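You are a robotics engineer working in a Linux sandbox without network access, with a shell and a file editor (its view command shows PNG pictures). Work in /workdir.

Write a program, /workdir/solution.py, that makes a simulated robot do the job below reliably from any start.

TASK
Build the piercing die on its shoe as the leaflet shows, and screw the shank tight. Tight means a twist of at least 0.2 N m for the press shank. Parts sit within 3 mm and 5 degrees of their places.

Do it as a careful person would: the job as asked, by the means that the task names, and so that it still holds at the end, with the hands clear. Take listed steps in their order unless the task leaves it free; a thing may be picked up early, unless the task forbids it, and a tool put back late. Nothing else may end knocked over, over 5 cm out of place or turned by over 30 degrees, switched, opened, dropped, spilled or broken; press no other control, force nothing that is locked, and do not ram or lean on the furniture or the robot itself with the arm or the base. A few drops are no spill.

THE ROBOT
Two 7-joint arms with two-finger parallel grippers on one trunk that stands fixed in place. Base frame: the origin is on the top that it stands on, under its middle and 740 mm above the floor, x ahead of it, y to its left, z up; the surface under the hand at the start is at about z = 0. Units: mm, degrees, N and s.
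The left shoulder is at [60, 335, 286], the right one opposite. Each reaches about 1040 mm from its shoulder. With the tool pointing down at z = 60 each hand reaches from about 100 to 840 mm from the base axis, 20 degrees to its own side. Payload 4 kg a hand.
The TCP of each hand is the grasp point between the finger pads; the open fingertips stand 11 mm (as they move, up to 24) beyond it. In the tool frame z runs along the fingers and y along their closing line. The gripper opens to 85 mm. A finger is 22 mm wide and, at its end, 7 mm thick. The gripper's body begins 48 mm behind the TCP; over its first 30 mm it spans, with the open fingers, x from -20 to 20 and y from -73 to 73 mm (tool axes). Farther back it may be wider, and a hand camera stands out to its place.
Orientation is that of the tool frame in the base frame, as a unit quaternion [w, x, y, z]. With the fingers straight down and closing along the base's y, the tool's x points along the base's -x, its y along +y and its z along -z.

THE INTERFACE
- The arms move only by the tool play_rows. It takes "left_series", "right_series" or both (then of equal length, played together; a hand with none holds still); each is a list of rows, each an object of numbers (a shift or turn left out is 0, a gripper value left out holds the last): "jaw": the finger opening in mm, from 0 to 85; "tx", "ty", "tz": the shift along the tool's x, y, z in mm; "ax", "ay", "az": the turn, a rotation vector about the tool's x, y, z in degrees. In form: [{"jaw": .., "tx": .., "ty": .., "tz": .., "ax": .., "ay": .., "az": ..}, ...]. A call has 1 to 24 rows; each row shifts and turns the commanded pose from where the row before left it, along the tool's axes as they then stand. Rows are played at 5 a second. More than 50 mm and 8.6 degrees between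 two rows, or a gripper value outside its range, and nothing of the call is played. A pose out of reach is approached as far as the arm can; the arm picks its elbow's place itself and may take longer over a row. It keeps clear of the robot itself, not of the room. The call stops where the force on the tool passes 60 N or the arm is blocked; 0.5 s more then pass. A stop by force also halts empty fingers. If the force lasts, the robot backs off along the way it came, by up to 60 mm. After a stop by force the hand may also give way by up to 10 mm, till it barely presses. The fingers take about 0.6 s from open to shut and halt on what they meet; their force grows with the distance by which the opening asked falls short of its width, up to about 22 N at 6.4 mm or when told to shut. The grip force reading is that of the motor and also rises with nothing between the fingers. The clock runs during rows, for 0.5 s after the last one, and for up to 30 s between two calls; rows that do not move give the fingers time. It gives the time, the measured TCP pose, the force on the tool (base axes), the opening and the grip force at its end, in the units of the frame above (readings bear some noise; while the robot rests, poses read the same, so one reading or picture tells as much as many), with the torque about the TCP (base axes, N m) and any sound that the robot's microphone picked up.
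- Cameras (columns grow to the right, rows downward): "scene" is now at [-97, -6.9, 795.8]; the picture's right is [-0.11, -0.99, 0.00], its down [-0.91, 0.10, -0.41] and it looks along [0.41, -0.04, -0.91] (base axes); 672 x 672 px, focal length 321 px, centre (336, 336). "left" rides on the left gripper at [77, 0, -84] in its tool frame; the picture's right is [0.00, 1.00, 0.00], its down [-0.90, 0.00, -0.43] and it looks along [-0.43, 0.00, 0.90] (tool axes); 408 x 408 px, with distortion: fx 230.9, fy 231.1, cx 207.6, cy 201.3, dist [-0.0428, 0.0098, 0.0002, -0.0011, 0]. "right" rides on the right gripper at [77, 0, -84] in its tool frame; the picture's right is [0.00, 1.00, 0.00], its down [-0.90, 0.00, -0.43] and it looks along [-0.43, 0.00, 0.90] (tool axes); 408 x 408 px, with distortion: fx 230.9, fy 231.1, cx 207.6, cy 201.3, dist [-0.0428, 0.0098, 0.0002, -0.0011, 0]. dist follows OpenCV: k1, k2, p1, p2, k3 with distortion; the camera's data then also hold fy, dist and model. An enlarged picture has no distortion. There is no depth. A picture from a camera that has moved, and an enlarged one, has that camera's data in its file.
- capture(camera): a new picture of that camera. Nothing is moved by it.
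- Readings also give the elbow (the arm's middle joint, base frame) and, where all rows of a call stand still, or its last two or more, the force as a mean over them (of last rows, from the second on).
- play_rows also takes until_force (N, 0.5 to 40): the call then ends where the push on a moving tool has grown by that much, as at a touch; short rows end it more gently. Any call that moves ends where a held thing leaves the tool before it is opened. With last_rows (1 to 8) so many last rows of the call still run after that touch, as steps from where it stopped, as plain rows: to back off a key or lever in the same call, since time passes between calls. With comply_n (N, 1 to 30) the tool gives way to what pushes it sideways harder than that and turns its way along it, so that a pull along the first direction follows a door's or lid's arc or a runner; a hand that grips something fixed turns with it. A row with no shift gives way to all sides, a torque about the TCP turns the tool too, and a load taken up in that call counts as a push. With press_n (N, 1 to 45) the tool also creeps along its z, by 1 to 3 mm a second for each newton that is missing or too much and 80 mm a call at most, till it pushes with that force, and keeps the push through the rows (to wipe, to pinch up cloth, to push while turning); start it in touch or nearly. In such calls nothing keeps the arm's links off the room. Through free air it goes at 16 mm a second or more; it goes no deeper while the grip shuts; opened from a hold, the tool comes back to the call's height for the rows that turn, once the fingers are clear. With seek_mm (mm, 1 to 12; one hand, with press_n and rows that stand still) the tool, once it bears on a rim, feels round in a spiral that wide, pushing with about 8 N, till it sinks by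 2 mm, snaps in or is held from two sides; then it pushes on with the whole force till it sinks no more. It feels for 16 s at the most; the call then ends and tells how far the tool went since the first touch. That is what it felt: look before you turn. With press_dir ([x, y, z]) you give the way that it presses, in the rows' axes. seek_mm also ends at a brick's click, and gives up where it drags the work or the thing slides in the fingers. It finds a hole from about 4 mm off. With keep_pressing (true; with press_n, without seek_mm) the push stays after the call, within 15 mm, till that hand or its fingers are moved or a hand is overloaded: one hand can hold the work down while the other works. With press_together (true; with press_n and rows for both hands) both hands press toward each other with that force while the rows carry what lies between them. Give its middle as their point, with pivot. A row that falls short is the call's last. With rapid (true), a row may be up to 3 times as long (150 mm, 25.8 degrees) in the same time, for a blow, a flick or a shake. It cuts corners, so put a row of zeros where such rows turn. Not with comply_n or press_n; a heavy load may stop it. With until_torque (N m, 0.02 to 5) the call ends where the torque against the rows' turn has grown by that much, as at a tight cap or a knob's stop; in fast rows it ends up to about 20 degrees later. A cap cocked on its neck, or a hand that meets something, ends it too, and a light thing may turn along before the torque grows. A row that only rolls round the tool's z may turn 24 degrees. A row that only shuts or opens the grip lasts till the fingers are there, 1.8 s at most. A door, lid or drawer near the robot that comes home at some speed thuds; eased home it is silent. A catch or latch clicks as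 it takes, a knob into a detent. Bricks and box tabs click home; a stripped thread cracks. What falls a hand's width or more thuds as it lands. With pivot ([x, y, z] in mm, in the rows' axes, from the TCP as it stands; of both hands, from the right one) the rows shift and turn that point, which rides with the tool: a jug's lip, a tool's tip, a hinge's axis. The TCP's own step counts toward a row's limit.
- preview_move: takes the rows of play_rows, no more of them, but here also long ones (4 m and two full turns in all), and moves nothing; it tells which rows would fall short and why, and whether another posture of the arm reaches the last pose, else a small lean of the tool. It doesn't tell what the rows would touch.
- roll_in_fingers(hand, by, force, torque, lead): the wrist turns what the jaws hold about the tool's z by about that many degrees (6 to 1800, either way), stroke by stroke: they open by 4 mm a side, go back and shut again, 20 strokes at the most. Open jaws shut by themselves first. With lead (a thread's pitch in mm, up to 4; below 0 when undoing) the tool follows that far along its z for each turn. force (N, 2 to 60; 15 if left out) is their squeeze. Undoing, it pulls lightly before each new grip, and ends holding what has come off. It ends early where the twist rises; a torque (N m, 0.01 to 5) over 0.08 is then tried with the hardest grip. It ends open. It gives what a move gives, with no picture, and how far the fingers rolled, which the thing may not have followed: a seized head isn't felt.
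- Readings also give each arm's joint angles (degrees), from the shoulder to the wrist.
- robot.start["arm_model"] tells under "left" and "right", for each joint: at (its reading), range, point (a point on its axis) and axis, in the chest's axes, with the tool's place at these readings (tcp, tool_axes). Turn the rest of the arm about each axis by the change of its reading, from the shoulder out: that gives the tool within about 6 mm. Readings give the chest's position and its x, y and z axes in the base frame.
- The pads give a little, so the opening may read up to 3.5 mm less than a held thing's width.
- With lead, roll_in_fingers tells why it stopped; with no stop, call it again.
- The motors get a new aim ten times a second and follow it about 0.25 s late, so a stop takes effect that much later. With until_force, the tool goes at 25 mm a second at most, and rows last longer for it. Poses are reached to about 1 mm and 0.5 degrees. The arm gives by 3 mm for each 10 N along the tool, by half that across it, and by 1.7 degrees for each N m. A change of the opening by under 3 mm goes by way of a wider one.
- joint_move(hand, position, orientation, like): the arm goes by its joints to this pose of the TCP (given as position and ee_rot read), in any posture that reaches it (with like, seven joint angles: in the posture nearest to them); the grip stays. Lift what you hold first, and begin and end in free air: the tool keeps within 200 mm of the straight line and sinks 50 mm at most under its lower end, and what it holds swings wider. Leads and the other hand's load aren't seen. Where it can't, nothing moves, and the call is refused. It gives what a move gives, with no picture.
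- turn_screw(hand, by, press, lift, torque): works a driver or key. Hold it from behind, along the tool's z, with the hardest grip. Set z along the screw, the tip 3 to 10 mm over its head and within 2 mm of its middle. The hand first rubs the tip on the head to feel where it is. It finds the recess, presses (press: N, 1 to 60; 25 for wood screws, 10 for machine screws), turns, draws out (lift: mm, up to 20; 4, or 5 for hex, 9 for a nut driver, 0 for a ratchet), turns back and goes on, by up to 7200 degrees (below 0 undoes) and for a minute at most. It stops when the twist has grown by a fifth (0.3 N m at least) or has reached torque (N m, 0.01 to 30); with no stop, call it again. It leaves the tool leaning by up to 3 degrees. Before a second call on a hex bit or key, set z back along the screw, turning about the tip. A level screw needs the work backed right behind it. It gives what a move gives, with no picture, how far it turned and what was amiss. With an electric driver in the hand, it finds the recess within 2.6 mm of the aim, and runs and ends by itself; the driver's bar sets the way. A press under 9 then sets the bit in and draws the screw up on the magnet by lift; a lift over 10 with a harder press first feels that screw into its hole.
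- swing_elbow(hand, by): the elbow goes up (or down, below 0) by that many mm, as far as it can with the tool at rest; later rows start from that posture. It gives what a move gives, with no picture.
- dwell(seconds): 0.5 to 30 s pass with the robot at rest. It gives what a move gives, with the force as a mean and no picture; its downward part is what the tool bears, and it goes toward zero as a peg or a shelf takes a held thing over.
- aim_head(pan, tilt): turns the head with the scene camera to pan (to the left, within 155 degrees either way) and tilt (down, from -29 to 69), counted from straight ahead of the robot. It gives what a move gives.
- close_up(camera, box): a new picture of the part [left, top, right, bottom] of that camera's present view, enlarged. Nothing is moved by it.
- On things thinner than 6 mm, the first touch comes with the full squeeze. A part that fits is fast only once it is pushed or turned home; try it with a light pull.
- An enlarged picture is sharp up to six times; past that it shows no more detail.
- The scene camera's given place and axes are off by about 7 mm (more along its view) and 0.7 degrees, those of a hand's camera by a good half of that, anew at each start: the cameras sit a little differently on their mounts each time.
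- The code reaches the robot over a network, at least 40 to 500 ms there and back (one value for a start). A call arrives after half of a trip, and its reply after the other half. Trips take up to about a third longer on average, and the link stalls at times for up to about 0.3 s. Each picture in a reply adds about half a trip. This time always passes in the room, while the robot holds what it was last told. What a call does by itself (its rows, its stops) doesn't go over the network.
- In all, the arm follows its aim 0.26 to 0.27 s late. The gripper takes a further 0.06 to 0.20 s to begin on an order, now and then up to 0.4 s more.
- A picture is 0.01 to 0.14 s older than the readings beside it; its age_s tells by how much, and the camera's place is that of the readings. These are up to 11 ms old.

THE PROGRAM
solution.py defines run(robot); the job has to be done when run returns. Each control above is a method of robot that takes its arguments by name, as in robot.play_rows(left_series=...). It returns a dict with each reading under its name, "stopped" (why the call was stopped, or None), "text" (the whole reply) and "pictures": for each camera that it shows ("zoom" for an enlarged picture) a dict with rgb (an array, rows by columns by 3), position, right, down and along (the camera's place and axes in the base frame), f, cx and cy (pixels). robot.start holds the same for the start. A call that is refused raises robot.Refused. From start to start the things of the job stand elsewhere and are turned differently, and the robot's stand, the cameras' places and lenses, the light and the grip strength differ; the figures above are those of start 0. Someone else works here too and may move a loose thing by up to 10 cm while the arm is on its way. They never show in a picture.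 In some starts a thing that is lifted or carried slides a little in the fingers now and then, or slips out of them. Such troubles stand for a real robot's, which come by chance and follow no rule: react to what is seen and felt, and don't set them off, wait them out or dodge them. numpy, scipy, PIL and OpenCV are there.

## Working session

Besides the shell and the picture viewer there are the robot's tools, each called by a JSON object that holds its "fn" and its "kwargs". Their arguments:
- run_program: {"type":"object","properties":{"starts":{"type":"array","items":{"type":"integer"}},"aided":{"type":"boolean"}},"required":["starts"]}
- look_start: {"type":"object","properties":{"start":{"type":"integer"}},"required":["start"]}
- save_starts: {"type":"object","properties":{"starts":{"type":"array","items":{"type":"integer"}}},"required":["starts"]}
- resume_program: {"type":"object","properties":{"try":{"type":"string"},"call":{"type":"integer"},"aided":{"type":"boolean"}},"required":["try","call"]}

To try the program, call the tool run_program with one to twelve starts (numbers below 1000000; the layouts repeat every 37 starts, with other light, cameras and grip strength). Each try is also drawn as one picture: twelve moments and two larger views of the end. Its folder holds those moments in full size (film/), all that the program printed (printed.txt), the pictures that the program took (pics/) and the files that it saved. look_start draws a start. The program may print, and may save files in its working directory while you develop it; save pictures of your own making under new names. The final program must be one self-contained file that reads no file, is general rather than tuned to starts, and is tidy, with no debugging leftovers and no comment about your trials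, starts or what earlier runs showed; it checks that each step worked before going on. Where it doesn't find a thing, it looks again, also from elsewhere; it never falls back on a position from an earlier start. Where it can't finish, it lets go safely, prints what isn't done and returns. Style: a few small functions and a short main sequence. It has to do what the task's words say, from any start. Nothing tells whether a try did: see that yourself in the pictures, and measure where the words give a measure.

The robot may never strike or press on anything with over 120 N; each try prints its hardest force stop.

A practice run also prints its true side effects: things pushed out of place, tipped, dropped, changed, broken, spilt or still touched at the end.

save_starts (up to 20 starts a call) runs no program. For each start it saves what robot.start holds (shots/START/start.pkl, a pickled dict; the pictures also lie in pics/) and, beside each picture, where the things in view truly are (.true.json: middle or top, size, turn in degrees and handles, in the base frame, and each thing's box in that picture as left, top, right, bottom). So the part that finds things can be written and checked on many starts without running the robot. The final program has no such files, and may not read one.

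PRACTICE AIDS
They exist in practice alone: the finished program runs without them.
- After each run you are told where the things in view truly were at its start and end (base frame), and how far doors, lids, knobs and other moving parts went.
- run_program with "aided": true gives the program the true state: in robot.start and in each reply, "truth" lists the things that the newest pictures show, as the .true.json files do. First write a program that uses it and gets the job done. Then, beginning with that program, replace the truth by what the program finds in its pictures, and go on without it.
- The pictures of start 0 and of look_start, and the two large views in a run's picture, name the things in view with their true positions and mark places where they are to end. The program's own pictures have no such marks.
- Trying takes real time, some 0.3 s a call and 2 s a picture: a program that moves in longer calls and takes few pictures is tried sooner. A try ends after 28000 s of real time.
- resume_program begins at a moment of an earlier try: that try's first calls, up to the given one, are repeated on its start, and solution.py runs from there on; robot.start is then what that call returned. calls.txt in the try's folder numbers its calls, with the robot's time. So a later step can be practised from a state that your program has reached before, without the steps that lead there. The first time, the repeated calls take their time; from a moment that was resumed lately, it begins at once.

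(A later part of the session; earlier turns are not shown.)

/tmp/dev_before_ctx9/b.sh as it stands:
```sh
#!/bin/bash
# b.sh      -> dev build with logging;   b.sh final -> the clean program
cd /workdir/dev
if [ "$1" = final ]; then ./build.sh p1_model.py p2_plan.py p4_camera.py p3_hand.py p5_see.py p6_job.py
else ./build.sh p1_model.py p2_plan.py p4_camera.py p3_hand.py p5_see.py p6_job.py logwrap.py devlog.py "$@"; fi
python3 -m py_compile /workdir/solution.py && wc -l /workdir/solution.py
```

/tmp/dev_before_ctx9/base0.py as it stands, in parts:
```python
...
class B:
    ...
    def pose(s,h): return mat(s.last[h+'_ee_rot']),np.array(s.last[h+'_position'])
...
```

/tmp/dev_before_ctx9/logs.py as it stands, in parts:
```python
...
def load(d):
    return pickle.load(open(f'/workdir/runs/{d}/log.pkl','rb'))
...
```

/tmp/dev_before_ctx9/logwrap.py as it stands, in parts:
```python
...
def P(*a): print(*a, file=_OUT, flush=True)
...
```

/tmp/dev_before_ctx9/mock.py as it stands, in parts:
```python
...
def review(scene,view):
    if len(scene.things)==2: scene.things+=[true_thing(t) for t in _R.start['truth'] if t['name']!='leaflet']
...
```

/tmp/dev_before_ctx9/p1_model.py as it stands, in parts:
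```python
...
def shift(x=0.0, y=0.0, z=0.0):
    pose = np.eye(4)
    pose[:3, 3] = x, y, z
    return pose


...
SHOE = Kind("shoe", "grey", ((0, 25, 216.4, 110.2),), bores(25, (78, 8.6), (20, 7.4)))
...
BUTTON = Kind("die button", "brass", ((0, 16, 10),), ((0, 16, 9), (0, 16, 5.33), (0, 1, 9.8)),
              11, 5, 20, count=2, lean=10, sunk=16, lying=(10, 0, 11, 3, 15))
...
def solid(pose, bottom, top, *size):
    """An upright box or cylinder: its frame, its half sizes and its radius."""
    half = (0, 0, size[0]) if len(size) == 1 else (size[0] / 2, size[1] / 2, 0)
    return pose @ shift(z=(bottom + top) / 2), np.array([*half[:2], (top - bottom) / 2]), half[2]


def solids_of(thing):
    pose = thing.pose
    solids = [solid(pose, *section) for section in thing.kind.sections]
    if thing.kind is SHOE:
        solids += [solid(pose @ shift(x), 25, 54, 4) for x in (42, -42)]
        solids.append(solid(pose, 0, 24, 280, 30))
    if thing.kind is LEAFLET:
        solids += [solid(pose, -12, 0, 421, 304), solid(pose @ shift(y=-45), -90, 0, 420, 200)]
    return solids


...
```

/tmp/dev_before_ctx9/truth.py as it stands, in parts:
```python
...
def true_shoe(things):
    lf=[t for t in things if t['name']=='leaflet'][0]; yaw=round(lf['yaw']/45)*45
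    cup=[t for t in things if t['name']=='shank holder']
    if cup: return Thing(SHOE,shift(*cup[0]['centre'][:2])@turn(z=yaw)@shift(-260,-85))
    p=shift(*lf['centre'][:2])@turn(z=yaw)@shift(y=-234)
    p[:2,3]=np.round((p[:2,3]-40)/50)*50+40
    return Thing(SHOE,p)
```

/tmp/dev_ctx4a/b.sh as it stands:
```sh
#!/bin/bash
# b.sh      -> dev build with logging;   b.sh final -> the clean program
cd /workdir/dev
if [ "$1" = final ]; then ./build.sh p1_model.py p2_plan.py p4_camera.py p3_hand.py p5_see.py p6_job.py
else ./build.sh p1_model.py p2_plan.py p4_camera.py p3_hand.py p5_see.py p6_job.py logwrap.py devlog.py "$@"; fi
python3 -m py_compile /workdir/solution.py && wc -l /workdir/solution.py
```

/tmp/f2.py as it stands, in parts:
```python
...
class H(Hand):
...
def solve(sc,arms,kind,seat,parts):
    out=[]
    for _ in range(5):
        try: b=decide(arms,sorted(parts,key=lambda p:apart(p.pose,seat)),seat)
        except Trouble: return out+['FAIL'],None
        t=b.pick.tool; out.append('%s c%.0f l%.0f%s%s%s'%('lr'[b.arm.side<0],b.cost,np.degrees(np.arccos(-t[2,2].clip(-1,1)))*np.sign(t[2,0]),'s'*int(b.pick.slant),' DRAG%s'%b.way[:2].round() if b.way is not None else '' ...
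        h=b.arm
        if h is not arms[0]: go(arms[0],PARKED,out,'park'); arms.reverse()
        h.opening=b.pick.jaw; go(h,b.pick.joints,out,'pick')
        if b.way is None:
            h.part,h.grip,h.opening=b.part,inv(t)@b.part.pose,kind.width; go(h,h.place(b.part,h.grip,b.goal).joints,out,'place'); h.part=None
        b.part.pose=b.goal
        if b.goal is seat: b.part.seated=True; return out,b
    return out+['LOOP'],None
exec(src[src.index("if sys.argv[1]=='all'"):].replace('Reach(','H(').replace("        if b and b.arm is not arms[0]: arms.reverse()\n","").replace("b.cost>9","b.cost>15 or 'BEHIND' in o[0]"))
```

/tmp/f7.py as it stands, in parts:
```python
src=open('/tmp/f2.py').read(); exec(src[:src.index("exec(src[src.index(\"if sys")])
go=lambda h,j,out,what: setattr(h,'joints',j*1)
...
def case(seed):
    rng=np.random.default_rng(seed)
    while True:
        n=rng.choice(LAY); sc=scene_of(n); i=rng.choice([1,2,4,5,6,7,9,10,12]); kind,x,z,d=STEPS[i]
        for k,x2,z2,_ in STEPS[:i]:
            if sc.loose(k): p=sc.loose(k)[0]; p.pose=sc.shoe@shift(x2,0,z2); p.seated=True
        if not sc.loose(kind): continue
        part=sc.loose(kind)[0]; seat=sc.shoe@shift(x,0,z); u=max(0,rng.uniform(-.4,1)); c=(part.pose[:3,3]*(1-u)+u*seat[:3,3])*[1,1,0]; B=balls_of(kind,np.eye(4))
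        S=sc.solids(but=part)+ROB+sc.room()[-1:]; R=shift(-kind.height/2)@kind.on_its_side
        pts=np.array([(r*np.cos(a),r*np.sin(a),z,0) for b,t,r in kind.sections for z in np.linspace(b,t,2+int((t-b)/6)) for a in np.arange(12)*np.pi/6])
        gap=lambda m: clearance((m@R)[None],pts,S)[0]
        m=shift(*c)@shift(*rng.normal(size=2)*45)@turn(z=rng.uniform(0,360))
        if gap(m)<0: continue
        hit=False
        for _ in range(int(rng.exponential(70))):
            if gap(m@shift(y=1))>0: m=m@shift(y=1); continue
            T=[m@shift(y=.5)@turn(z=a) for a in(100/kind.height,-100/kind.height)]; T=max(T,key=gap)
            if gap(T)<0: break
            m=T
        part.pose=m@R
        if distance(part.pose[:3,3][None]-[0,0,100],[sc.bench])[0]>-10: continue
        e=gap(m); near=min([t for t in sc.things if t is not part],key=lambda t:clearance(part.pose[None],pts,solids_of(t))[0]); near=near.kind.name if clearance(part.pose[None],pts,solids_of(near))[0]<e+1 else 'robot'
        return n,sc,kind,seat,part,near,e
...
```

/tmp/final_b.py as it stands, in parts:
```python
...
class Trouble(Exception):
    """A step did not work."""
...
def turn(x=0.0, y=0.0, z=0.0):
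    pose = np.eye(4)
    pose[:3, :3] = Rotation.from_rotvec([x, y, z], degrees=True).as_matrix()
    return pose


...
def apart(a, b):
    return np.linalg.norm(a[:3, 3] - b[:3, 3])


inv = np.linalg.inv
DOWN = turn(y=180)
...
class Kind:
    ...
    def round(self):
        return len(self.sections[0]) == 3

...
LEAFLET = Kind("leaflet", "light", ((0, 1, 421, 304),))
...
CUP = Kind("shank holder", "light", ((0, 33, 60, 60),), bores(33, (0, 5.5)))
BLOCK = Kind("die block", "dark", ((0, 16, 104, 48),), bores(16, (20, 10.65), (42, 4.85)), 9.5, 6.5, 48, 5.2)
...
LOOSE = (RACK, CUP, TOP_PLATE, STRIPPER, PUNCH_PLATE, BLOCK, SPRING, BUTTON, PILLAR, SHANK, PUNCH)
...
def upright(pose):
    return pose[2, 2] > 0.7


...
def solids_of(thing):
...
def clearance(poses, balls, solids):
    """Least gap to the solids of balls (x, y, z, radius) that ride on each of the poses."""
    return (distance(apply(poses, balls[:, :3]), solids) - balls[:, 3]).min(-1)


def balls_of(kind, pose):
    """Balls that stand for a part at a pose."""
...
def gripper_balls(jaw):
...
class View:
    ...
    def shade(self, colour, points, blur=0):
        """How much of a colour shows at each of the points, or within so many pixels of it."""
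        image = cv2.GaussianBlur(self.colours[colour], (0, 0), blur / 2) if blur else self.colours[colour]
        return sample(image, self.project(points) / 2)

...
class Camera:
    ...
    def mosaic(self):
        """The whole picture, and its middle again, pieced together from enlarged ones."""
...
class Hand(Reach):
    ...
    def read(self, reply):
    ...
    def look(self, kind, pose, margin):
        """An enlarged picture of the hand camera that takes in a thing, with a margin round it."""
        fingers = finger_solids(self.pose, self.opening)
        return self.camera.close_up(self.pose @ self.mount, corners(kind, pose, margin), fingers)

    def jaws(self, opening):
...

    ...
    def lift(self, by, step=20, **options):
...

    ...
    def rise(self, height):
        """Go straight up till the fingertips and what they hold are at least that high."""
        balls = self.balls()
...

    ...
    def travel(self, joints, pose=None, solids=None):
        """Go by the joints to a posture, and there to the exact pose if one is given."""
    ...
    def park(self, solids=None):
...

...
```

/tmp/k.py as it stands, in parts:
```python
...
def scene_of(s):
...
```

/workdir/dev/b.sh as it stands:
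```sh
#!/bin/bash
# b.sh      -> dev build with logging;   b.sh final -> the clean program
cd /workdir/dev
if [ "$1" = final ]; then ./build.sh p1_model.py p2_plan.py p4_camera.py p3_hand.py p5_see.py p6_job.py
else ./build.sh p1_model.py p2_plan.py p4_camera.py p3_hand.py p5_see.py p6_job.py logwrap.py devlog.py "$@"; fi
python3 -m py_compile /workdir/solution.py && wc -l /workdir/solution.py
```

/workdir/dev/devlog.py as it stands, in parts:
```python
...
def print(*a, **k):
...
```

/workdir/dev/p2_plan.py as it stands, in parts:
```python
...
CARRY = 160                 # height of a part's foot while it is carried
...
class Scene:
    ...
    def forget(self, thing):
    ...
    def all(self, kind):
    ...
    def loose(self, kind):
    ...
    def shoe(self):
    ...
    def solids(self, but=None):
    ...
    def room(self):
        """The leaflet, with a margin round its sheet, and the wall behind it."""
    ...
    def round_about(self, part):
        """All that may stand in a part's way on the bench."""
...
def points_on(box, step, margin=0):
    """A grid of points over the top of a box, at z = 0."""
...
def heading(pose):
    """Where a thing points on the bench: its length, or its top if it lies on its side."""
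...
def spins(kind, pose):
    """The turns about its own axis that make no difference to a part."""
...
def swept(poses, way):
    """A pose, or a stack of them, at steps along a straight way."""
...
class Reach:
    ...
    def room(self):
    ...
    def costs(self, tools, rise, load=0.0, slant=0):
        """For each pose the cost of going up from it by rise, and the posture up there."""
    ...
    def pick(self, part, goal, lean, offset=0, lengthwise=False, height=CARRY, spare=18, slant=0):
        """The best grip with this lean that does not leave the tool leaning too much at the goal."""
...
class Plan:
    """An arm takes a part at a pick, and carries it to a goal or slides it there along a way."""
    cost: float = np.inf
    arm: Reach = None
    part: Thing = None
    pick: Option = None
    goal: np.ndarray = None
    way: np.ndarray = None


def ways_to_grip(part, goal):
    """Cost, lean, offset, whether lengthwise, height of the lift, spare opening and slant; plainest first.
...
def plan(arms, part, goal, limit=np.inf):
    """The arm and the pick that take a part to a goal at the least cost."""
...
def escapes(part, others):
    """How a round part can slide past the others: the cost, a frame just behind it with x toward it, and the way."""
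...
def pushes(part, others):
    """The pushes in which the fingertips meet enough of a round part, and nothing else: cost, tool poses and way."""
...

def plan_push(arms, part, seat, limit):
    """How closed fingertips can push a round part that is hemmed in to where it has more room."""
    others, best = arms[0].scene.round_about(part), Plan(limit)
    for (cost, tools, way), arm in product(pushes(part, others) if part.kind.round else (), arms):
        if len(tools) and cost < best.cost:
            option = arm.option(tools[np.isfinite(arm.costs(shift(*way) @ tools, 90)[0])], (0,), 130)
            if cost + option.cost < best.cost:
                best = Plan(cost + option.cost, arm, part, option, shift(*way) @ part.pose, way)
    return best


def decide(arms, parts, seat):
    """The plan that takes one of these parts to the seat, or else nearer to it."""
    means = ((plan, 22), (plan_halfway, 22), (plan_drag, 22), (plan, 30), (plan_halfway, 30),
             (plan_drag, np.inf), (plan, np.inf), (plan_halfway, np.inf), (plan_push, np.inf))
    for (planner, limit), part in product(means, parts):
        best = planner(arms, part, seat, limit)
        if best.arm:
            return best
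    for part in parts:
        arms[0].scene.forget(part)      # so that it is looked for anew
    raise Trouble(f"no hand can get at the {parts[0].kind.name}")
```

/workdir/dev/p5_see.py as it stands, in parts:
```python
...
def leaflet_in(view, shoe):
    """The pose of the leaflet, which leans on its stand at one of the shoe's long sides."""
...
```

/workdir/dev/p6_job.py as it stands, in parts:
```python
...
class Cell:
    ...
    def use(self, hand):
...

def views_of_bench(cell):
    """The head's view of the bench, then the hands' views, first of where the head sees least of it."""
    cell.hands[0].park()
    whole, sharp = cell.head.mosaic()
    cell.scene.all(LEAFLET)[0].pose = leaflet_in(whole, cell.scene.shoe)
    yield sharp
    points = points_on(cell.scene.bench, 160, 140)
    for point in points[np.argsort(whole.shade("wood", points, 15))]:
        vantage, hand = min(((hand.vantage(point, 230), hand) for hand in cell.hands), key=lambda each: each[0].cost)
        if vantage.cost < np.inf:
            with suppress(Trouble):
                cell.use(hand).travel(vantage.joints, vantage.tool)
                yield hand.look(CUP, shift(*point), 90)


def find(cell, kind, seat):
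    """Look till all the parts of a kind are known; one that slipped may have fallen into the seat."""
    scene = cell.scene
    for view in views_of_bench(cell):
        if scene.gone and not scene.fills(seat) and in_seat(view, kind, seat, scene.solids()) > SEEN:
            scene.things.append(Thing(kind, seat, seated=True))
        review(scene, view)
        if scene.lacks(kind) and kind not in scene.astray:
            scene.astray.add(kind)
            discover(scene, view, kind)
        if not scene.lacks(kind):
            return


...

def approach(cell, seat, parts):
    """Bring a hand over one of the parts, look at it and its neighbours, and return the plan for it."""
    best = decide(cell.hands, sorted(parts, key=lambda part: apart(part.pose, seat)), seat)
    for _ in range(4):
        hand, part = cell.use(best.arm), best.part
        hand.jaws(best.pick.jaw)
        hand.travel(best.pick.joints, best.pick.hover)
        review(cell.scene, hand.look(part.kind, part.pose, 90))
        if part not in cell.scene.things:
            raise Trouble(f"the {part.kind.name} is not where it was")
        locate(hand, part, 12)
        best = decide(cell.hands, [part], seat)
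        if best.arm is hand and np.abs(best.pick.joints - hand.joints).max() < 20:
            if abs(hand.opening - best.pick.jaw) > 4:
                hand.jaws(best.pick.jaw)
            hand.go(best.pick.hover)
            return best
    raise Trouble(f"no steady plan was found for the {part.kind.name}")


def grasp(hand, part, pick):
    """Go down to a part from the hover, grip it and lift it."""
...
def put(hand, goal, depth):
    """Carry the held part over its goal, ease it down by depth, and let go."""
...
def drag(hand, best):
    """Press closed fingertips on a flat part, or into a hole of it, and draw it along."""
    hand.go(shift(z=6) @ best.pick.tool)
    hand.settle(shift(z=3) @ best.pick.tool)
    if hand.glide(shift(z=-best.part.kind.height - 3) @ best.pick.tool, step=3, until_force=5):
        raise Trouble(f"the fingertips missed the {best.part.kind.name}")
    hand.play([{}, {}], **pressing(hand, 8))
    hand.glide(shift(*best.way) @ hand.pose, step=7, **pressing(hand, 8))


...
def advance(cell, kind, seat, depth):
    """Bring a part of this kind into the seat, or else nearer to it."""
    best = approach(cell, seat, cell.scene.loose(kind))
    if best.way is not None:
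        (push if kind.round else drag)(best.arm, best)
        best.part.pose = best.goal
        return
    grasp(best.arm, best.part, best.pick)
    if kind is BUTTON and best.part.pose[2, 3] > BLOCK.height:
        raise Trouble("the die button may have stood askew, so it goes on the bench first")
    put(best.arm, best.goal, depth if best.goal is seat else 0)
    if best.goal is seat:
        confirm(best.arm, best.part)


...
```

```bash
cd /workdir; python3 - <<'E'
p='dev/p1_model.py'; s=open(p).read()
old="""        solids += [solid(pose @ shift(x), 25, 54, 4) for x in (42, -42)]
        solids.append(solid(pose, 0, 24, 280, 30))
"""
new="""        solids += [solid(pose @ shift(x), 25, 54, 4) for x in (42, -42)]
        solids += [solid(pose, 0, 12.5, 284, 32)] + [solid(pose @ shift(x), 12, 19, 5.5) for x in (128, -128)]
"""
assert old in s
s=s.replace(old,new).replace("    if thing.kind is SHOE:\n","    if thing.kind is SHOE:      # its dowels, and the clamps at its ends with their screws\n")
open(p,'w').write(s)
s=open('/tmp/f7.py').read()
s=s.replace("R=shift(-kind.height/2)@kind.on_its_side","R=shift(-kind.height/2)@kind.on_its_side if kind is not BUTTON or seed%2 else shift()")
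open('/tmp/f7.py','w').write(s)
E
cat /tmp/f1.py | head -30; export OMP_NUM_THREADS=1; (timeout 330 python3 /tmp/f7.py 1000 240 > /tmp/mc1.txt &  timeout 330 python3 /tmp/f7.py 2000 240 > /tmp/mc2.txt; wait); cat /tmp/mc1.txt /tmp/mc2.txt
```

```text
exec(open('/workdir/dev/vt.py').read())
import json
STEPS = ((BLOCK, 0, 25, 29), (BUTTON, 20, 25, 16), (BUTTON, -20, 25, 16), (STRIPPER, 0, 41, 13),
         (PILLAR, 78, 5, 20), (PILLAR, -78, 5, 20), (SPRING, 78, 30, 97), (SPRING, -78, 30, 97),
         (PUNCH_PLATE, 0, 80, 47), (PUNCH, 20, 49, 47), (PUNCH, -20, 49, 47), (TOP_PLATE, 0, 96, 31), (SHANK, 0, 96, 16))
def scene_of(n):
    if n<20: T=json.load(open(f'/workdir/shots/{n}/pics/000_scene.true.json'))['things']
    else:
        T=[dict(name=m[1].strip(),centre=eval(m[2]),yaw=float(m[3])) for m in re.finditer(r'([a-z ]+) middle (\[[^\]]*\]), turned (-?[\d.]+)',open(f'/workdir/dev/layouts/{n}.txt').read())]
        for t in T: t['foot_top_z']=[13 if t['name']=='guide pillar' else 0]
    sc=Scene(); sh=true_shoe(T); sc.things=[sh]+[true_thing(t) for t in T]; sc.bench=solid(sh.pose@shift(y=-90),-200,0,1200,800); return sc
def solve(sc,arms,kind,seat,parts):
    out=[]
    for _ in range(5):
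        try: b=decide(arms,sorted(parts,key=lambda p:apart(p.pose,seat)),seat)
        except Trouble: return out+['FAIL'],None
        t=b.pick.tool; out.append('%s c%.0f l%.0f%s%s'%('lr'[b.arm.side<0],b.cost,np.degrees(np.arccos(-t[2,2].clip(-1,1)))*np.sign(t[2,0]),'s'*int(b.pick.slant),' DRAG' if b.way is not None else '' if b.goal is seat else ' STAGE'))
        b.part.pose=b.goal
        if b.goal is seat: b.part.seated=True; return out,b
    return out+['LOOP'],None
if sys.argv[1]=='all':
  for n in map(int,sys.argv[2:]):
    sc=scene_of(n); arms=[Reach(1,sc),Reach(-1,sc)]; t0=time.time(); res=[]
    for kind,x,z,d in STEPS:
        if not sc.loose(kind): continue
        o,b=solve(sc,arms,kind,sc.shoe@shift(x,0,z),sc.loose(kind))
        if b and b.arm is not arms[0]: arms.reverse()
        if len(o)>1 or not b or b.cost>9: res.append((kind.name,o))
    print(n,'%.0fs'%(time.time()-t0),res,flush=True)
elif sys.argv[1]=='near':
1015 L21 die button [ 105. -300.] 136 robot gap 1 ['FAIL'] 8s
1031 L8 round punch [137. 367.] 3 robot gap 36 ['FAIL'] 6s
bad 2 of 60
2019 L10 die button [481. -90.] 72 round punch gap 0 ['FAIL'] 12s
2022 L23 guide pillar [554. 201.] -177 leaflet gap 0 ['FAIL'] 6s
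bad 2 of 62
```

```bash
cd /workdir; python3 - <<'E'
p='dev/p2_plan.py'; s=open(p).read()
old=s[s.index("def plan_push("):s.index("def decide(")]
new='''def tugs(part, others):
    """The same for fingertips that bear on its top, along the ways on which it will neither roll nor topple."""
    kind, standing = part.kind, upright(part.pose)
    top = part.pose @ shift(z=kind.height if standing else kind.lying[2])
    over = shift(*top[:3, 3] + [0, 0, 3 if standing else 3 + kind.width / 2]) @ turn(z=heading(part.pose))
    tools = np.array([over @ turn(z=angle) @ shift(y=aside) @ DOWN @ turn(y=lean) @ shift(11 * np.sign(lean), 0, -24)
                      for angle, aside, lean in product(spins(kind, part.pose), (0, 4, -4), (0, 20, -20, 40, -40))])
    for cost, _, way in escapes(part, others):
        if kind.height < kind.width if standing else abs(way @ part.pose[:3, 2]) > 0.95 * np.linalg.norm(way):
            free = clearance(swept(shift(z=-4) @ tools, way), gripper_balls(0), others).min(0) > 1.5
            for lean in (0, 20, 40):
                yield cost + lean / 5, tools[free & np.isclose(-tools[:, 2, 2], np.cos(np.radians(lean)))], way


def plan_slide(arms, part, seat, limit):
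    """How closed fingertips can push, or else drag, a round part that is hemmed in to where it has more room."""
    others, best = arms[0].scene.round_about(part), Plan(limit)
    for moves in (pushes, tugs) if part.kind.round else ():
        for (cost, tools, way), arm in product(moves(part, others), arms):
            if len(tools) and cost < best.cost:
                option = arm.option(tools[np.isfinite(arm.costs(shift(*way) @ tools, 90)[0])], (0,), 130)
                if cost + option.cost < best.cost:
                    best = Plan(cost + option.cost, arm, part, option, shift(*way) @ part.pose, way, moves is pushes)
        if best.arm:
            break
    return best


'''
s=s.replace(old,new).replace("(plan_push, np.inf)","(plan_slide, np.inf)")
s=s.replace("""    way: np.ndarray = None

""","""    way: np.ndarray = None
    from_behind: bool = False

""")
open(p,'w').write(s)
p='dev/p6_job.py'; s=open(p).read()
s=s.replace("(push if kind.round else drag)","(push if best.from_behind else drag)")
open(p,'w').write(s)
s=open('/tmp/f2.py').read()
s=s.replace("' DRAG%s'%b.way[:2].round()","(' PUSH%s' if b.from_behind else ' DRAG%s')%b.way[:2].round()")
open('/tmp/f2.py','w').write(s)
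E
cat dev/vt.py | head -8
cat > /tmp/f8.py <<'E'
import sys
src=open('/tmp/f2.py').read(); exec(src[:src.index("exec(src[src.index(\"if sys")])
go=lambda h,j,out,what: setattr(h,'joints',j*1)
for x,y in [(118.3,38),(118.3,-38),(118.3,26.5),(125,28),(0,65.2),(0,-65.2),(152.2,0)]:
    sc=scene_of(32); b=sc.loose(BLOCK)[0]; b.pose=sc.shoe@shift(0,0,25); b.seated=True
    p=sc.loose(BUTTON)[0]; p.pose=shift(*(sc.shoe@shift(x,y))[:3,3]); t0=time.time(); at=p.pose[:2,3].round()
    print(x,y,at,solve(sc,[H(1,sc),H(-1,sc)],BUTTON,sc.shoe@shift(20,0,25),[p])[0],round(time.time()-t0),flush=True)
E
export OMP_NUM_THREADS=1; dev/b.sh final; (timeout 330 python3 /tmp/f7.py s 1015 1031 2019 2022 &  timeout 330 python3 /tmp/f8.py; wait)
```

```text
import time,sys
for f in ('p1_model','p2_plan','p4_camera','p5_see','truth','logs'): exec(open(f'/workdir/dev/{f}.py').read())
np.set_printoptions(suppress=True,precision=1,linewidth=200)
class Replay:
    def __init__(s,pics): s.p=list(pics); s.start={'pictures':{'scene':s.p[0]}}
    def capture(s,camera): return {'pictures':{camera:s.p.pop(0)}}
    def close_up(s,camera,box): return {'pictures':{'zoom':s.p.pop(0)}}
def survey_views(L):
1663 /workdir/solution.py
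1015 L21 die button [ 105. -300.] 136 robot gap 1 ['FAIL'] 8s
118.3 38 [ 428. -258.] ['r c7 l-0 DRAG[ 25. -43.]', 'r c3 l-0'] 13
1031 L8 round punch [137. 367.] 3 robot gap 36 ['FAIL'] 6s
2019 L10 die button [481. -90.] 72 round punch gap 0 ['FAIL'] 13s
118.3 -38 [ 352. -258.] ['r c8 l-0 DRAG[-25. -43.]', 'r c4 l-10'] 17
2022 L23 guide pillar [554. 201.] -177 leaflet gap 0 ['FAIL'] 6s
bad 4 of 4
118.3 26.5 [ 416. -258.] ['r c8 l-0 DRAG[ 35. -35.]', 'r c3 l-0'] 13
125 28 [ 418. -265.] ['r c5 l-0 DRAG[ 35. -35.]', 'r c3 l-0'] 10
0 65.2 [ 455. -140.] ['l c15 l-0'] 1
0 -65.2 [ 325. -140.] ['l c15 l-0'] 1
152.2 0 [ 390. -292.] ['r c16 l-0'] 1
```

```bash
cd /workdir; cat > /tmp/f9.py <<'E'
import sys
seeds=list(map(int,sys.argv[1:])); sys.argv=['x','lib']
exec(open('/tmp/f7.py').read())
for seed in seeds:
    n,sc,kind,seat,part,near,e=case(seed)
    print(seed,kind.name,'in shoe frame',(inv(sc.shoe)@part.pose)[:3,3],heading(inv(sc.shoe)@part.pose),'leaflet',(inv(sc.shoe)@sc.all(LEAFLET)[0].pose)[:3,3])
    for t in sc.things:
        if t is not part: 
            g=clearance(part.pose[None],balls_of(kind,np.eye(4)),solids_of(t))[0]
            if g<70: print('  ',t.kind.name,round(g),(inv(sc.shoe)@t.pose)[:3,3])
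    o=sc.round_about(part)
    print(len(list(escapes(part,o))),[w[:2].round() for _,_,w in escapes(part,o)][:20])
    print('push',sum(len(t) for _,t,_ in pushes(part,o)),'tug',sum(len(t) for _,t,_ in tugs(part,o)))
E
export OMP_NUM_THREADS=1; python3 /tmp/f9.py 2022 2019 1031; (timeout 300 python3 /tmp/f7.py 3000 200 > /tmp/mc1.txt &  timeout 300 python3 /tmp/f7.py 4000 200 > /tmp/mc2.txt; wait); cat /tmp/mc1.txt /tmp/mc2.txt
```

```text
2022 guide pillar in shoe frame [-241.  264.   15.] -86.94599868654996 leaflet [-16.  218.  132.5]
   pillar holder 31 [-291.   77.    0.]
   leaflet 0 [-16.  218.  132.5]
22 [array([50.,  3.]), array([48., 15.]), array([42., 27.]), array([33., 37.]), array([67., 74.]), array([48., 15.]), array([23., 45.]), array([45., 89.]), array([10., 49.]), array([21., 98.]), array([ 35., 166.]), array([33., 37.]), array([67., 74.]), array([-3., 50.]), array([ -5., 100.]), array([ -9., 170.]), array([-15.,  48.]), array([10., 49.]), array([21., 98.]), array([ 35., 166.])]
push 0 tug 0
2019 die button in shoe frame [-108.8 -180.    10. ] 72.04672613826257 leaflet [  0.  214.  132.5]
   round punch 0 [-120. -167.    0.]
   die spring 18 [ -94. -215.    0.]
   stripper bridge 41 [-211. -145.    0.]
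43 [array([15., 48.]), array([31., 95.]), array([ 3., 50.]), array([  5., 100.]), array([27., 42.]), array([54., 84.]), array([ 3., 50.]), array([  5., 100.]), array([-27., -42.]), array([-54., -84.]), array([ -92., -143.]), array([-15., -48.]), array([-31., -95.]), array([ -52., -162.]), array([-27., -42.]), array([-54., -84.]), array([ -92., -143.]), array([ 42., -27.]), array([ 84., -54.]), array([143., -92.])]
push 0 tug 0
1031 round punch in shoe frame [-452.8  277.5    4.9] 3.183904690688673 leaflet [  0.  213.  132.5]
37 [array([50.,  3.]), array([100.,   6.]), array([170.,   9.]), array([48., 16.]), array([95., 31.]), array([ 49., -10.]), array([ 98., -20.]), array([166., -35.]), array([42., 27.]), array([33., 37.]), array([48., 16.]), array([95., 31.]), array([33., 37.]), array([-37.,  33.]), array([-37.,  33.]), array([  3., -50.]), array([   6., -100.]), array([   9., -170.]), array([ 16., -48.]), array([ 31., -95.])]
push 2 tug 0
bad 0 of 34
bad 0 of 82
```

```bash
cd /workdir; python3 - <<'E'
p='dev/p2_plan.py'; s=open(p).read()
old=s[s.index("    for (planner, limit), part in product(means, parts):"):]
new='''    for (planner, limit), part in product(means, sorted(parts, key=lambda part: apart(part.pose, seat))):
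        best = planner(arms, part, seat, limit)
        if best.arm:
            return best
    return Plan()
'''
s=s.replace(old,new); open(p,'w').write(s)
p='dev/p6_job.py'; s=open(p).read()
old=s[s.index("def views_of_bench("):s.index("def find(")]
new='''def close_views(cell, points):
    """A hand camera's view of each of the points that a hand can get near."""
    for point in points:
        vantage, hand = min(((hand.vantage(point, 230), hand) for hand in cell.hands), key=lambda each: each[0].cost)
        if vantage.cost < np.inf:
            with suppress(Trouble):
                cell.use(hand).travel(vantage.joints, vantage.tool)
                yield hand.look(CUP, shift(*point), 90)


def views_of_bench(cell):
    """The head's view of the bench, then the hands' views, first of where the head sees least of it."""
    cell.hands[0].park()
    whole, sharp = cell.head.mosaic()
    cell.scene.all(LEAFLET)[0].pose = leaflet_in(whole, cell.scene.shoe)
    yield sharp
    points = points_on(cell.scene.bench, 160, 140)
    yield from close_views(cell, points[np.argsort(whole.shade("wood", points, 15))])


'''
s=s.replace(old,new)
old=s[s.index("def approach("):s.index("        hand.jaws(best.pick.jaw)\n        hand.travel(best.pick.joints")]
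new='''def approach(cell, kind, seat):
    """Bring a hand over a part of this kind, look at it and its neighbours, and return the plan for it."""
    scene = cell.scene
    best = decide(cell.hands, scene.loose(kind), seat)
    if not best.arm:
        for view in close_views(cell, [part.pose[:3, 3] for part in scene.loose(kind)]):
            review(scene, view)
        best = decide(cell.hands, scene.loose(kind), seat)
    for _ in range(4):
        if not best.arm:
            for part in scene.loose(kind):
                scene.forget(part)      # so that it is looked for anew
            raise Trouble(f"no hand can get at the {kind.name}")
        hand, part = cell.use(best.arm), best.part
'''
s=s.replace(old,new)
s=s.replace('''        review(cell.scene, hand.look(part.kind, part.pose, 90))
        if part not in cell.scene.things:
            raise Trouble(f"the {part.kind.name} is not where it was")''','''        review(scene, hand.look(kind, part.pose, 90))
        if part not in scene.things:
            raise Trouble(f"the {kind.name} is not where it was")''')
s=s.replace('no steady plan was found for the {part.kind.name}','no steady plan was found for the {kind.name}')
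s=s.replace("approach(cell, seat, cell.scene.loose(kind))","approach(cell, kind, seat)")
s=s.replace('"""Press closed fingertips on a flat part, or into a hole of it, and draw it along."""','"""Press closed fingertips on a part, or into a hole of it, and draw it along."""')
open(p,'w').write(s)
E
cat dev/e11.py dev/logwrap.py; grep -n "approach\|decide" dev/mock.py dev/e9.py dev/e10.py; sed -i 's/        try: b=decide(arms,sorted(parts,key=lambda p:apart(p.pose,seat)),seat)/        b=decide(arms,parts,seat)/; s/        except Trouble: return out+\[.FAIL.\],None/        if not b.arm: return out+["FAIL"],None/' /tmp/f2.py; grep -n FAIL /tmp/f2.py
```

```text
# ---- practice experiment: lay round parts against the shoe, then let the job recover them
def _spot(arms, sc, part):
    kind = part.kind; r = max(s[2] for s in kind.sections); B = balls_of(kind, np.eye(4)); front = -np.sign((inv(sc.shoe) @ sc.all(LEAFLET)[0].pose)[1, 3])
    for (wall, half, side), gap, x, a in product([(sc.shoe, 55, front)] + [(t.pose, 35, s) for t in sc.all(RACK) for s in (1, -1)], (45, 70), (0, 45, -45), (0, 180)):
        mid = wall @ shift(x, side * (half + r + gap)); spot = mid @ turn(z=a) @ shift(-kind.height / 2) @ kind.on_its_side; way = -side * wall[:3, 1]
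        if min(clearance((shift(*way * d) @ spot)[None], B, sc.solids(but=part) + sc.room())[0] for d in (-45, -20, 0, gap - 20)) < 12: continue
        for spin in range(0, 360, 60):
            goal = spot @ turn(z=spin)
            if plan(arms, part, goal, 20).arm: return mid, goal, way, side, gap, r
_adv0 = advance; _DONE = set()
def advance(cell, kind, seat, depth):
    sc = cell.scene
    parts = [p for p in sc.loose(kind) if upright(p.pose)]
    if not kind.lying or kind in _DONE or len(parts) != 1: return _adv0(cell, kind, seat, depth)
    _DONE.add(kind); s = _spot(cell.hands, sc, parts[0])
    if not s:
        P('no injection for', kind.name); return _adv0(cell, kind, seat, depth)
    mid, spot, way, side, gap, r = s
    b = approach(cell, spot, parts[:1]); h = b.arm; grasp(h, b.part, b.pick); put(h, spot, 0); h.rise(CARRY - 10); h.jaws(0)
    tools = np.array([mid @ shift(0, side * (r + 22), 4) @ turn(z=s) @ DOWN @ turn(y=l) @ shift(z=-24) for s in (90, -90) for l in (10, -10)])
    tools = tools[tools[:, :3, 2] @ way > 0]
    o = h.option(tools, (0,), 130)
    if o.cost < np.inf:
        h.travel(o.joints, o.hover); h.go(o.tool, step=15); h.glide(shift(*way * (gap + 25)) @ o.tool, step=3, until_force=2); h.glide(shift(*way * -8) @ h.pose); h.lift(100); h.look(kind, shift(*way * gap) @ spot, 50)
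    sc.forget(b.part)
    raise Trouble(f"INJECTED: the {kind.name} slipped")


# ---- dev logging
import pickle as _pk, time as _tm
np.set_printoptions(suppress=True, precision=1, linewidth=220)
_OUT = open('out.txt', 'w'); LOG = []
def P(*a): print(*a, file=_OUT, flush=True)
class Logged:
    def __init__(s, robot): s._r = robot; s.start = robot.start; s.Refused = robot.Refused; s.n = 0; s.truth = robot.start.get('truth'); s.last = robot.start; s.tag = None
    def __getattr__(s, name):
        f = getattr(s._r, name)
        def call(**k):
            try: r = f(**k)
            except s.Refused as e:
                P('   REFUSED', name, str(e)[:150], {a: np.round(b, 0) if isinstance(b, list) and a != 'orientation' and 'series' not in a else '' for a, b in k.items()}); LOG.append((name, k, None, s.tag)); raise
            s.n += 1
            if 'left_position' in r: s.last = r
            if 'truth' in r: s.truth = r['truth']
            q = dict(r); q['pictures'] = {c: {**p, 'rgb': cv2.imencode('.png', p['rgb'][..., ::-1])[1].tobytes()} for c, p in r.get('pictures', {}).items()}
            LOG.append((name, k, q, s.tag))
            if r.get('stopped') and not ('until_force' in k and 'as was asked' in r['stopped']): P('   stop', s.n, name, r['stopped'][:110])
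            if 'seek_mm' in k: P('   seek', s.n, [l[:150] for l in r['text'].split('\n') if not l.startswith(('left', 'right', 'chest', 'head', 'clock'))])
            for l in r['text'].split('\n'):
                if any(w in l.lower() for w in ('sound', 'heard', 'microphone')): P('   SOUND', s.n, name, l[:150])
            if name == 'joint_move':
                d = np.array(r[k['hand'] + '_joint angles']) - k['like']
                if np.abs(d).max() > 12: P('   posture off', s.n, np.round(k['like']), np.round(d))
            return r
        return call
def save_log(): _pk.dump(LOG, open('log.pkl', 'wb'))
15:        if not b.arm: return out+["FAIL"],None
```

```bash
cd /workdir; sed -i 's/approach(cell, spot, parts\[:1\])/approach(cell, kind, spot)/' dev/e11.py; cat > dev/e12.py <<'E'


# ---- practice experiment: button into the clamp's corner; lying parts are slid by force of habit
_adv1 = advance; _dec0 = decide; _push0 = pushes; _FORCE = {}
def decide(arms, parts, seat):
    global pushes
    if parts and parts[0].kind in _FORCE and not upright(parts[0].pose):
        if _FORCE[parts[0].kind] == 'tug': pushes = lambda *a: []
        b = plan_slide(arms, parts[0], seat, np.inf); pushes = _push0
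        if b.arm: return b
    return _dec0(arms, parts, seat)
def _wrap(f):
    def g(hand, best):
        P('   SLIDE', f.__name__, best.part.kind.name, best.part.pose[:3, 3], 'way', best.way, 'tool z', best.pick.tool[:3, 2], 'call', hand.robot.n); _FORCE.pop(best.part.kind, None)
        try: f(hand, best)
        finally: hand.look(best.part.kind, best.goal, 50); P('   slid, call', hand.robot.n)
    return g
_drag0 = drag; drag = _wrap(drag); push = _wrap(push)
def advance(cell, kind, seat, depth):
    sc = cell.scene
    if kind is BUTTON and kind not in _DONE and len(sc.loose(kind)) == 1:
        _DONE.add(kind); part = sc.loose(kind)[0]; front = -np.sign((inv(sc.shoe) @ sc.all(LEAFLET)[0].pose)[1, 3])
        for e in (1, -1):
            spot = sc.shoe @ shift(e * 150, front * 60)
            if plan(cell.hands, part, spot, 20).arm: break
        b = approach(cell, kind, spot); h = b.arm; grasp(h, b.part, b.pick); put(h, spot, 0); h.rise(CARRY - 10); h.jaws(0)
        tools = np.array([spot @ shift(e * 4, 0, 19) @ turn(z=a) @ DOWN @ shift(z=-24) for a in (90, -90)]); o = h.option(tools, (0,), 130)
        h.travel(o.joints, o.hover); _drag0(h, Plan(0, h, part, o, None, (sc.shoe @ shift(e * 119, front * 33) - spot)[:3, 3])); h.lift(60); h.look(kind, spot, 70); h.lift(80)
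        sc.forget(part); raise Trouble("INJECTED: the button stands in the corner")
    if kind.lying and kind not in _DONE and len(sc.loose(kind)) == 1:
        _FORCE[kind] = 'tug' if (int(abs(sc.shoe[0, 3]) / 10 + .5) + LOOSE.index(kind)) % 2 else 'push'
    return _adv1(cell, kind, seat, depth)
E
cat dev/devlog.py | head -60; dev/b.sh && OMP_NUM_THREADS=1 timeout 400 python3 dev/mock.py 3 120 2>&1 | tail -3; dev/b.sh e11.py e12.py; for n in 0 1 2 3 4 5 6 8 9 10 11 12; do python3 - <<E
exec(open('/workdir/dev/vt.py').read())
import json
T=json.load(open('/workdir/shots/$n/pics/000_scene.true.json'))['things']; print($n,true_shoe(T).pose[:2,3])
E
done
```

```text
# ---- dev instrumentation (prints only; never feeds the truth back)
def _truth(): return _R.truth or []
def _near(kind, pose):
    c = (pose @ shift(z=kind.height / 2))[:3, 3]; ts = [t for t in _truth() if t['name'] == kind.name]
    if not ts: return None, None
    t = min(ts, key=lambda t: np.linalg.norm(t['centre'] - c)); return c - t['centre'], t
def _state(hand): return dict(hand=hand.name, tool=hand.pose.copy(), jaw=hand.opening, fix=hand.camera.fix.copy(), things=[(t.kind.name, t.pose.copy(), t.seated) for t in hand.scene.things])
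def _wrap(name, before=None, after=None):
    f = globals()[name]
    def g(*a, **k):
        x = before(*a, **k) if before else None
        r = f(*a, **k)
        if after: after(x, r, *a, **k)
        return r
    globals()[name] = g
def _tag(t, **k): _R.tag = dict(tag=t, **k)
def _six(p): return np.r_[p[:3, 3], rotvec(p)]
_M = [0]
_wrap('match', None, lambda x, r, *a, **k: _M.__setitem__(0, -1 if r is None else round(float(r), 2)))
_wrap('find_shoe', lambda c: _tag('survey'), lambda x, r, c: _tag('shoe'))
_wrap('get_ready', None, lambda x, r, c: P('ready shoe', c.scene.shoe[:2, 3], 'yaw %.1f' % heading(c.scene.shoe), *[_six(k.fix) for k in (c.head, c.hands[0].camera, c.hands[1].camera)], 'clock', _R.last['clock']))
_wrap('find', lambda c, k, s: (P('FIND', k.name, 'call', _R.n), _tag('find', fix=c.head.fix.copy(), bench=c.scene.bench, things=[(t.kind.name, t.pose.copy(), t.seated) for t in c.scene.things], gone=[(t.kind.name, t.pose.copy()) for t in c.scene.gone])),
      lambda x, r, c, k, s: P('  found; lacks', [k.name for k in LOOSE if c.scene.lacks(k)], 'call', _R.n, 'clock', _R.last['clock']))
def _rev(x, r, scene, view):
    for t in x:
        if t not in scene.things: P('   GONE', t.kind.name, t.pose[:3, 3], 'err', _near(t.kind, t.pose)[0], 'call', _R.n)
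    for t in scene.things:
        e, tr = _near(t.kind, t.pose)
        if t not in x and len(x) > 2: P('   NEW', t.kind.name, t.pose[:3, 3], 'up' if upright(t.pose) else 'lying %.0f' % heading(t.pose), 'err', e, tr and tr['tilt'], 'call', _R.n)
        elif e is not None and t.kind in LOOSE and np.linalg.norm(e) > 5 and not t.seated and (t, round(e[0] / 3)) not in _SAID: _SAID.add((t, round(e[0] / 3))); P('   OFF', t.kind.name, t.pose[:3, 3], e, 'call', _R.n)
_SAID = set()
_wrap('review', lambda s, v: list(s.things), _rev)
def _dec(x, b, arms, parts, seat):
    t = b.pick.tool; s = 'plan %s %s c%.0f %s lean %.0f %s' % (b.part.kind.name, b.arm.name[0], b.cost, t[:3, 3].round(), np.degrees(np.arccos(-t[2, 2].clip(-1, 1))) * np.sign(t[2, 0]), 'DRAG %s' % b.way[:2].round() if b.way is not None else '' if b.goal is seat else 'STAGE %s' % b.goal[:3, 3].round())
    _tag('hover', part=b.part.kind.name, at=b.part.pose.copy(), **_state(b.arm)); _PL[0] = s
_PL = ['']
_wrap('decide', None, _dec)
_wrap('approach', None, lambda x, r, *a: P(_PL[0], 'call', _R.n))
def _loc(x, r, hand, part, reach):
    e, t = _near(part.kind, part.pose)
    if _M[0] < .6 or e is not None and np.abs(e).max() > 1.6: P('   locate', reach, part.kind.name, 'm', _M[0], 'err', e, 'call', _R.n)
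_wrap('locate', lambda h, p, reach: _tag('last' if reach < 5 else 'low' if reach < 10 else 'hover', part=p.kind.name, at=p.pose.copy(), **_state(h)), _loc)
def _held(x, r, hand):
    now = hand.pose @ hand.grip; e, t = _near(hand.part.kind, now); d = now[:3, 3] - x[:3, 3]; tilt = np.degrees(np.arccos(now[2, 2].clip(-1, 1)))
    if _M[0] < .25 or hand.shaky or abs(d[2]) > 3.5 or e is not None and (np.abs(e[:2]).max() > 1.6 or abs(e[2]) > 3 or abs(t['tilt'] - tilt) > 1.6): P('   held', 'm', _M[0], 'moved', d, 'tilt %.1f' % tilt, 'err', e, t and t['tilt'], 'call', _R.n)
_wrap('measure_grip', lambda h: (_tag('held', part=h.part.kind.name, at=h.pose @ h.grip, **_state(h)), h.pose @ h.grip)[1], _held)
def _conf(x, r, hand, part):
    e, t = _near(part.kind, part.pose)
    if _M[0] < .5 or e is not None and (np.abs(e).max() > 1.2 or t['tilt'] > 1): P('   seated m', _M[0], 'err', e, t and t['tilt'], 'call', _R.n)
_wrap('confirm', lambda h, p: _tag('seated', part=p.kind.name, at=p.pose.copy(), **_state(h)), _conf)
_wrap('push_home', None, lambda x, r, h, p: P('   pushed', p.kind.name, '%.1f' % r))
def _drg(x, r, hand, best):
    if _truth(): hand.look(best.part.kind, best.goal, 50); e, t = _near(best.part.kind, best.goal); P("   dragged err", e, "call", _R.n, "yaw", round(heading(best.goal)), t and t['yaw'])
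_wrap("drag", None, _drg); _wrap("push", None, _drg)
_print = print
def print(*a, **k):
    if 'file' in k: return _print(*a, **k)
    P('>>', *a, 'call', _R.n, 'clock', _R.last['clock'], *([t['centre'] + [t['tilt']] for t in _truth() if t['name'] in a[0]][:2] if 'slip' in a[0] else []))
1774 /workdir/solution.py
   seated m 0 err [-0. -0. -9.] 0 call 360
>> The die is built and its shank is tight. call 360 clock 385

1834 /workdir/solution.py
0 [390. -40.]
1 [390.  10.]
2 [390.  10.]
3 [390. -40.]
4 [590.  90.]
5 [390. -90.]
6 [590.  90.]
8 [590.  90.]
9 [390. -90.]
10 [590.  90.]
11 [540.  90.]
12 [510. -90.]
```

```bash
cd /workdir; sed -i 's/int(abs(sc.shoe\[0, 3\])/int(abs(sc.shoe[1, 3])/' dev/e12.py; sed -i 's/^def _dec(x, b, arms, parts, seat):/def _dec(x, b, arms, parts, seat):\n    if not b.arm: return P("   NO PLAN", [(p.kind.name, (inv(arms[0].scene.shoe) @ p.pose)[:3, 3], round(heading(p.pose))) for p in parts])/' dev/devlog.py; dev/b.sh e11.py e12.py
```

```text
1835 /workdir/solution.py
```

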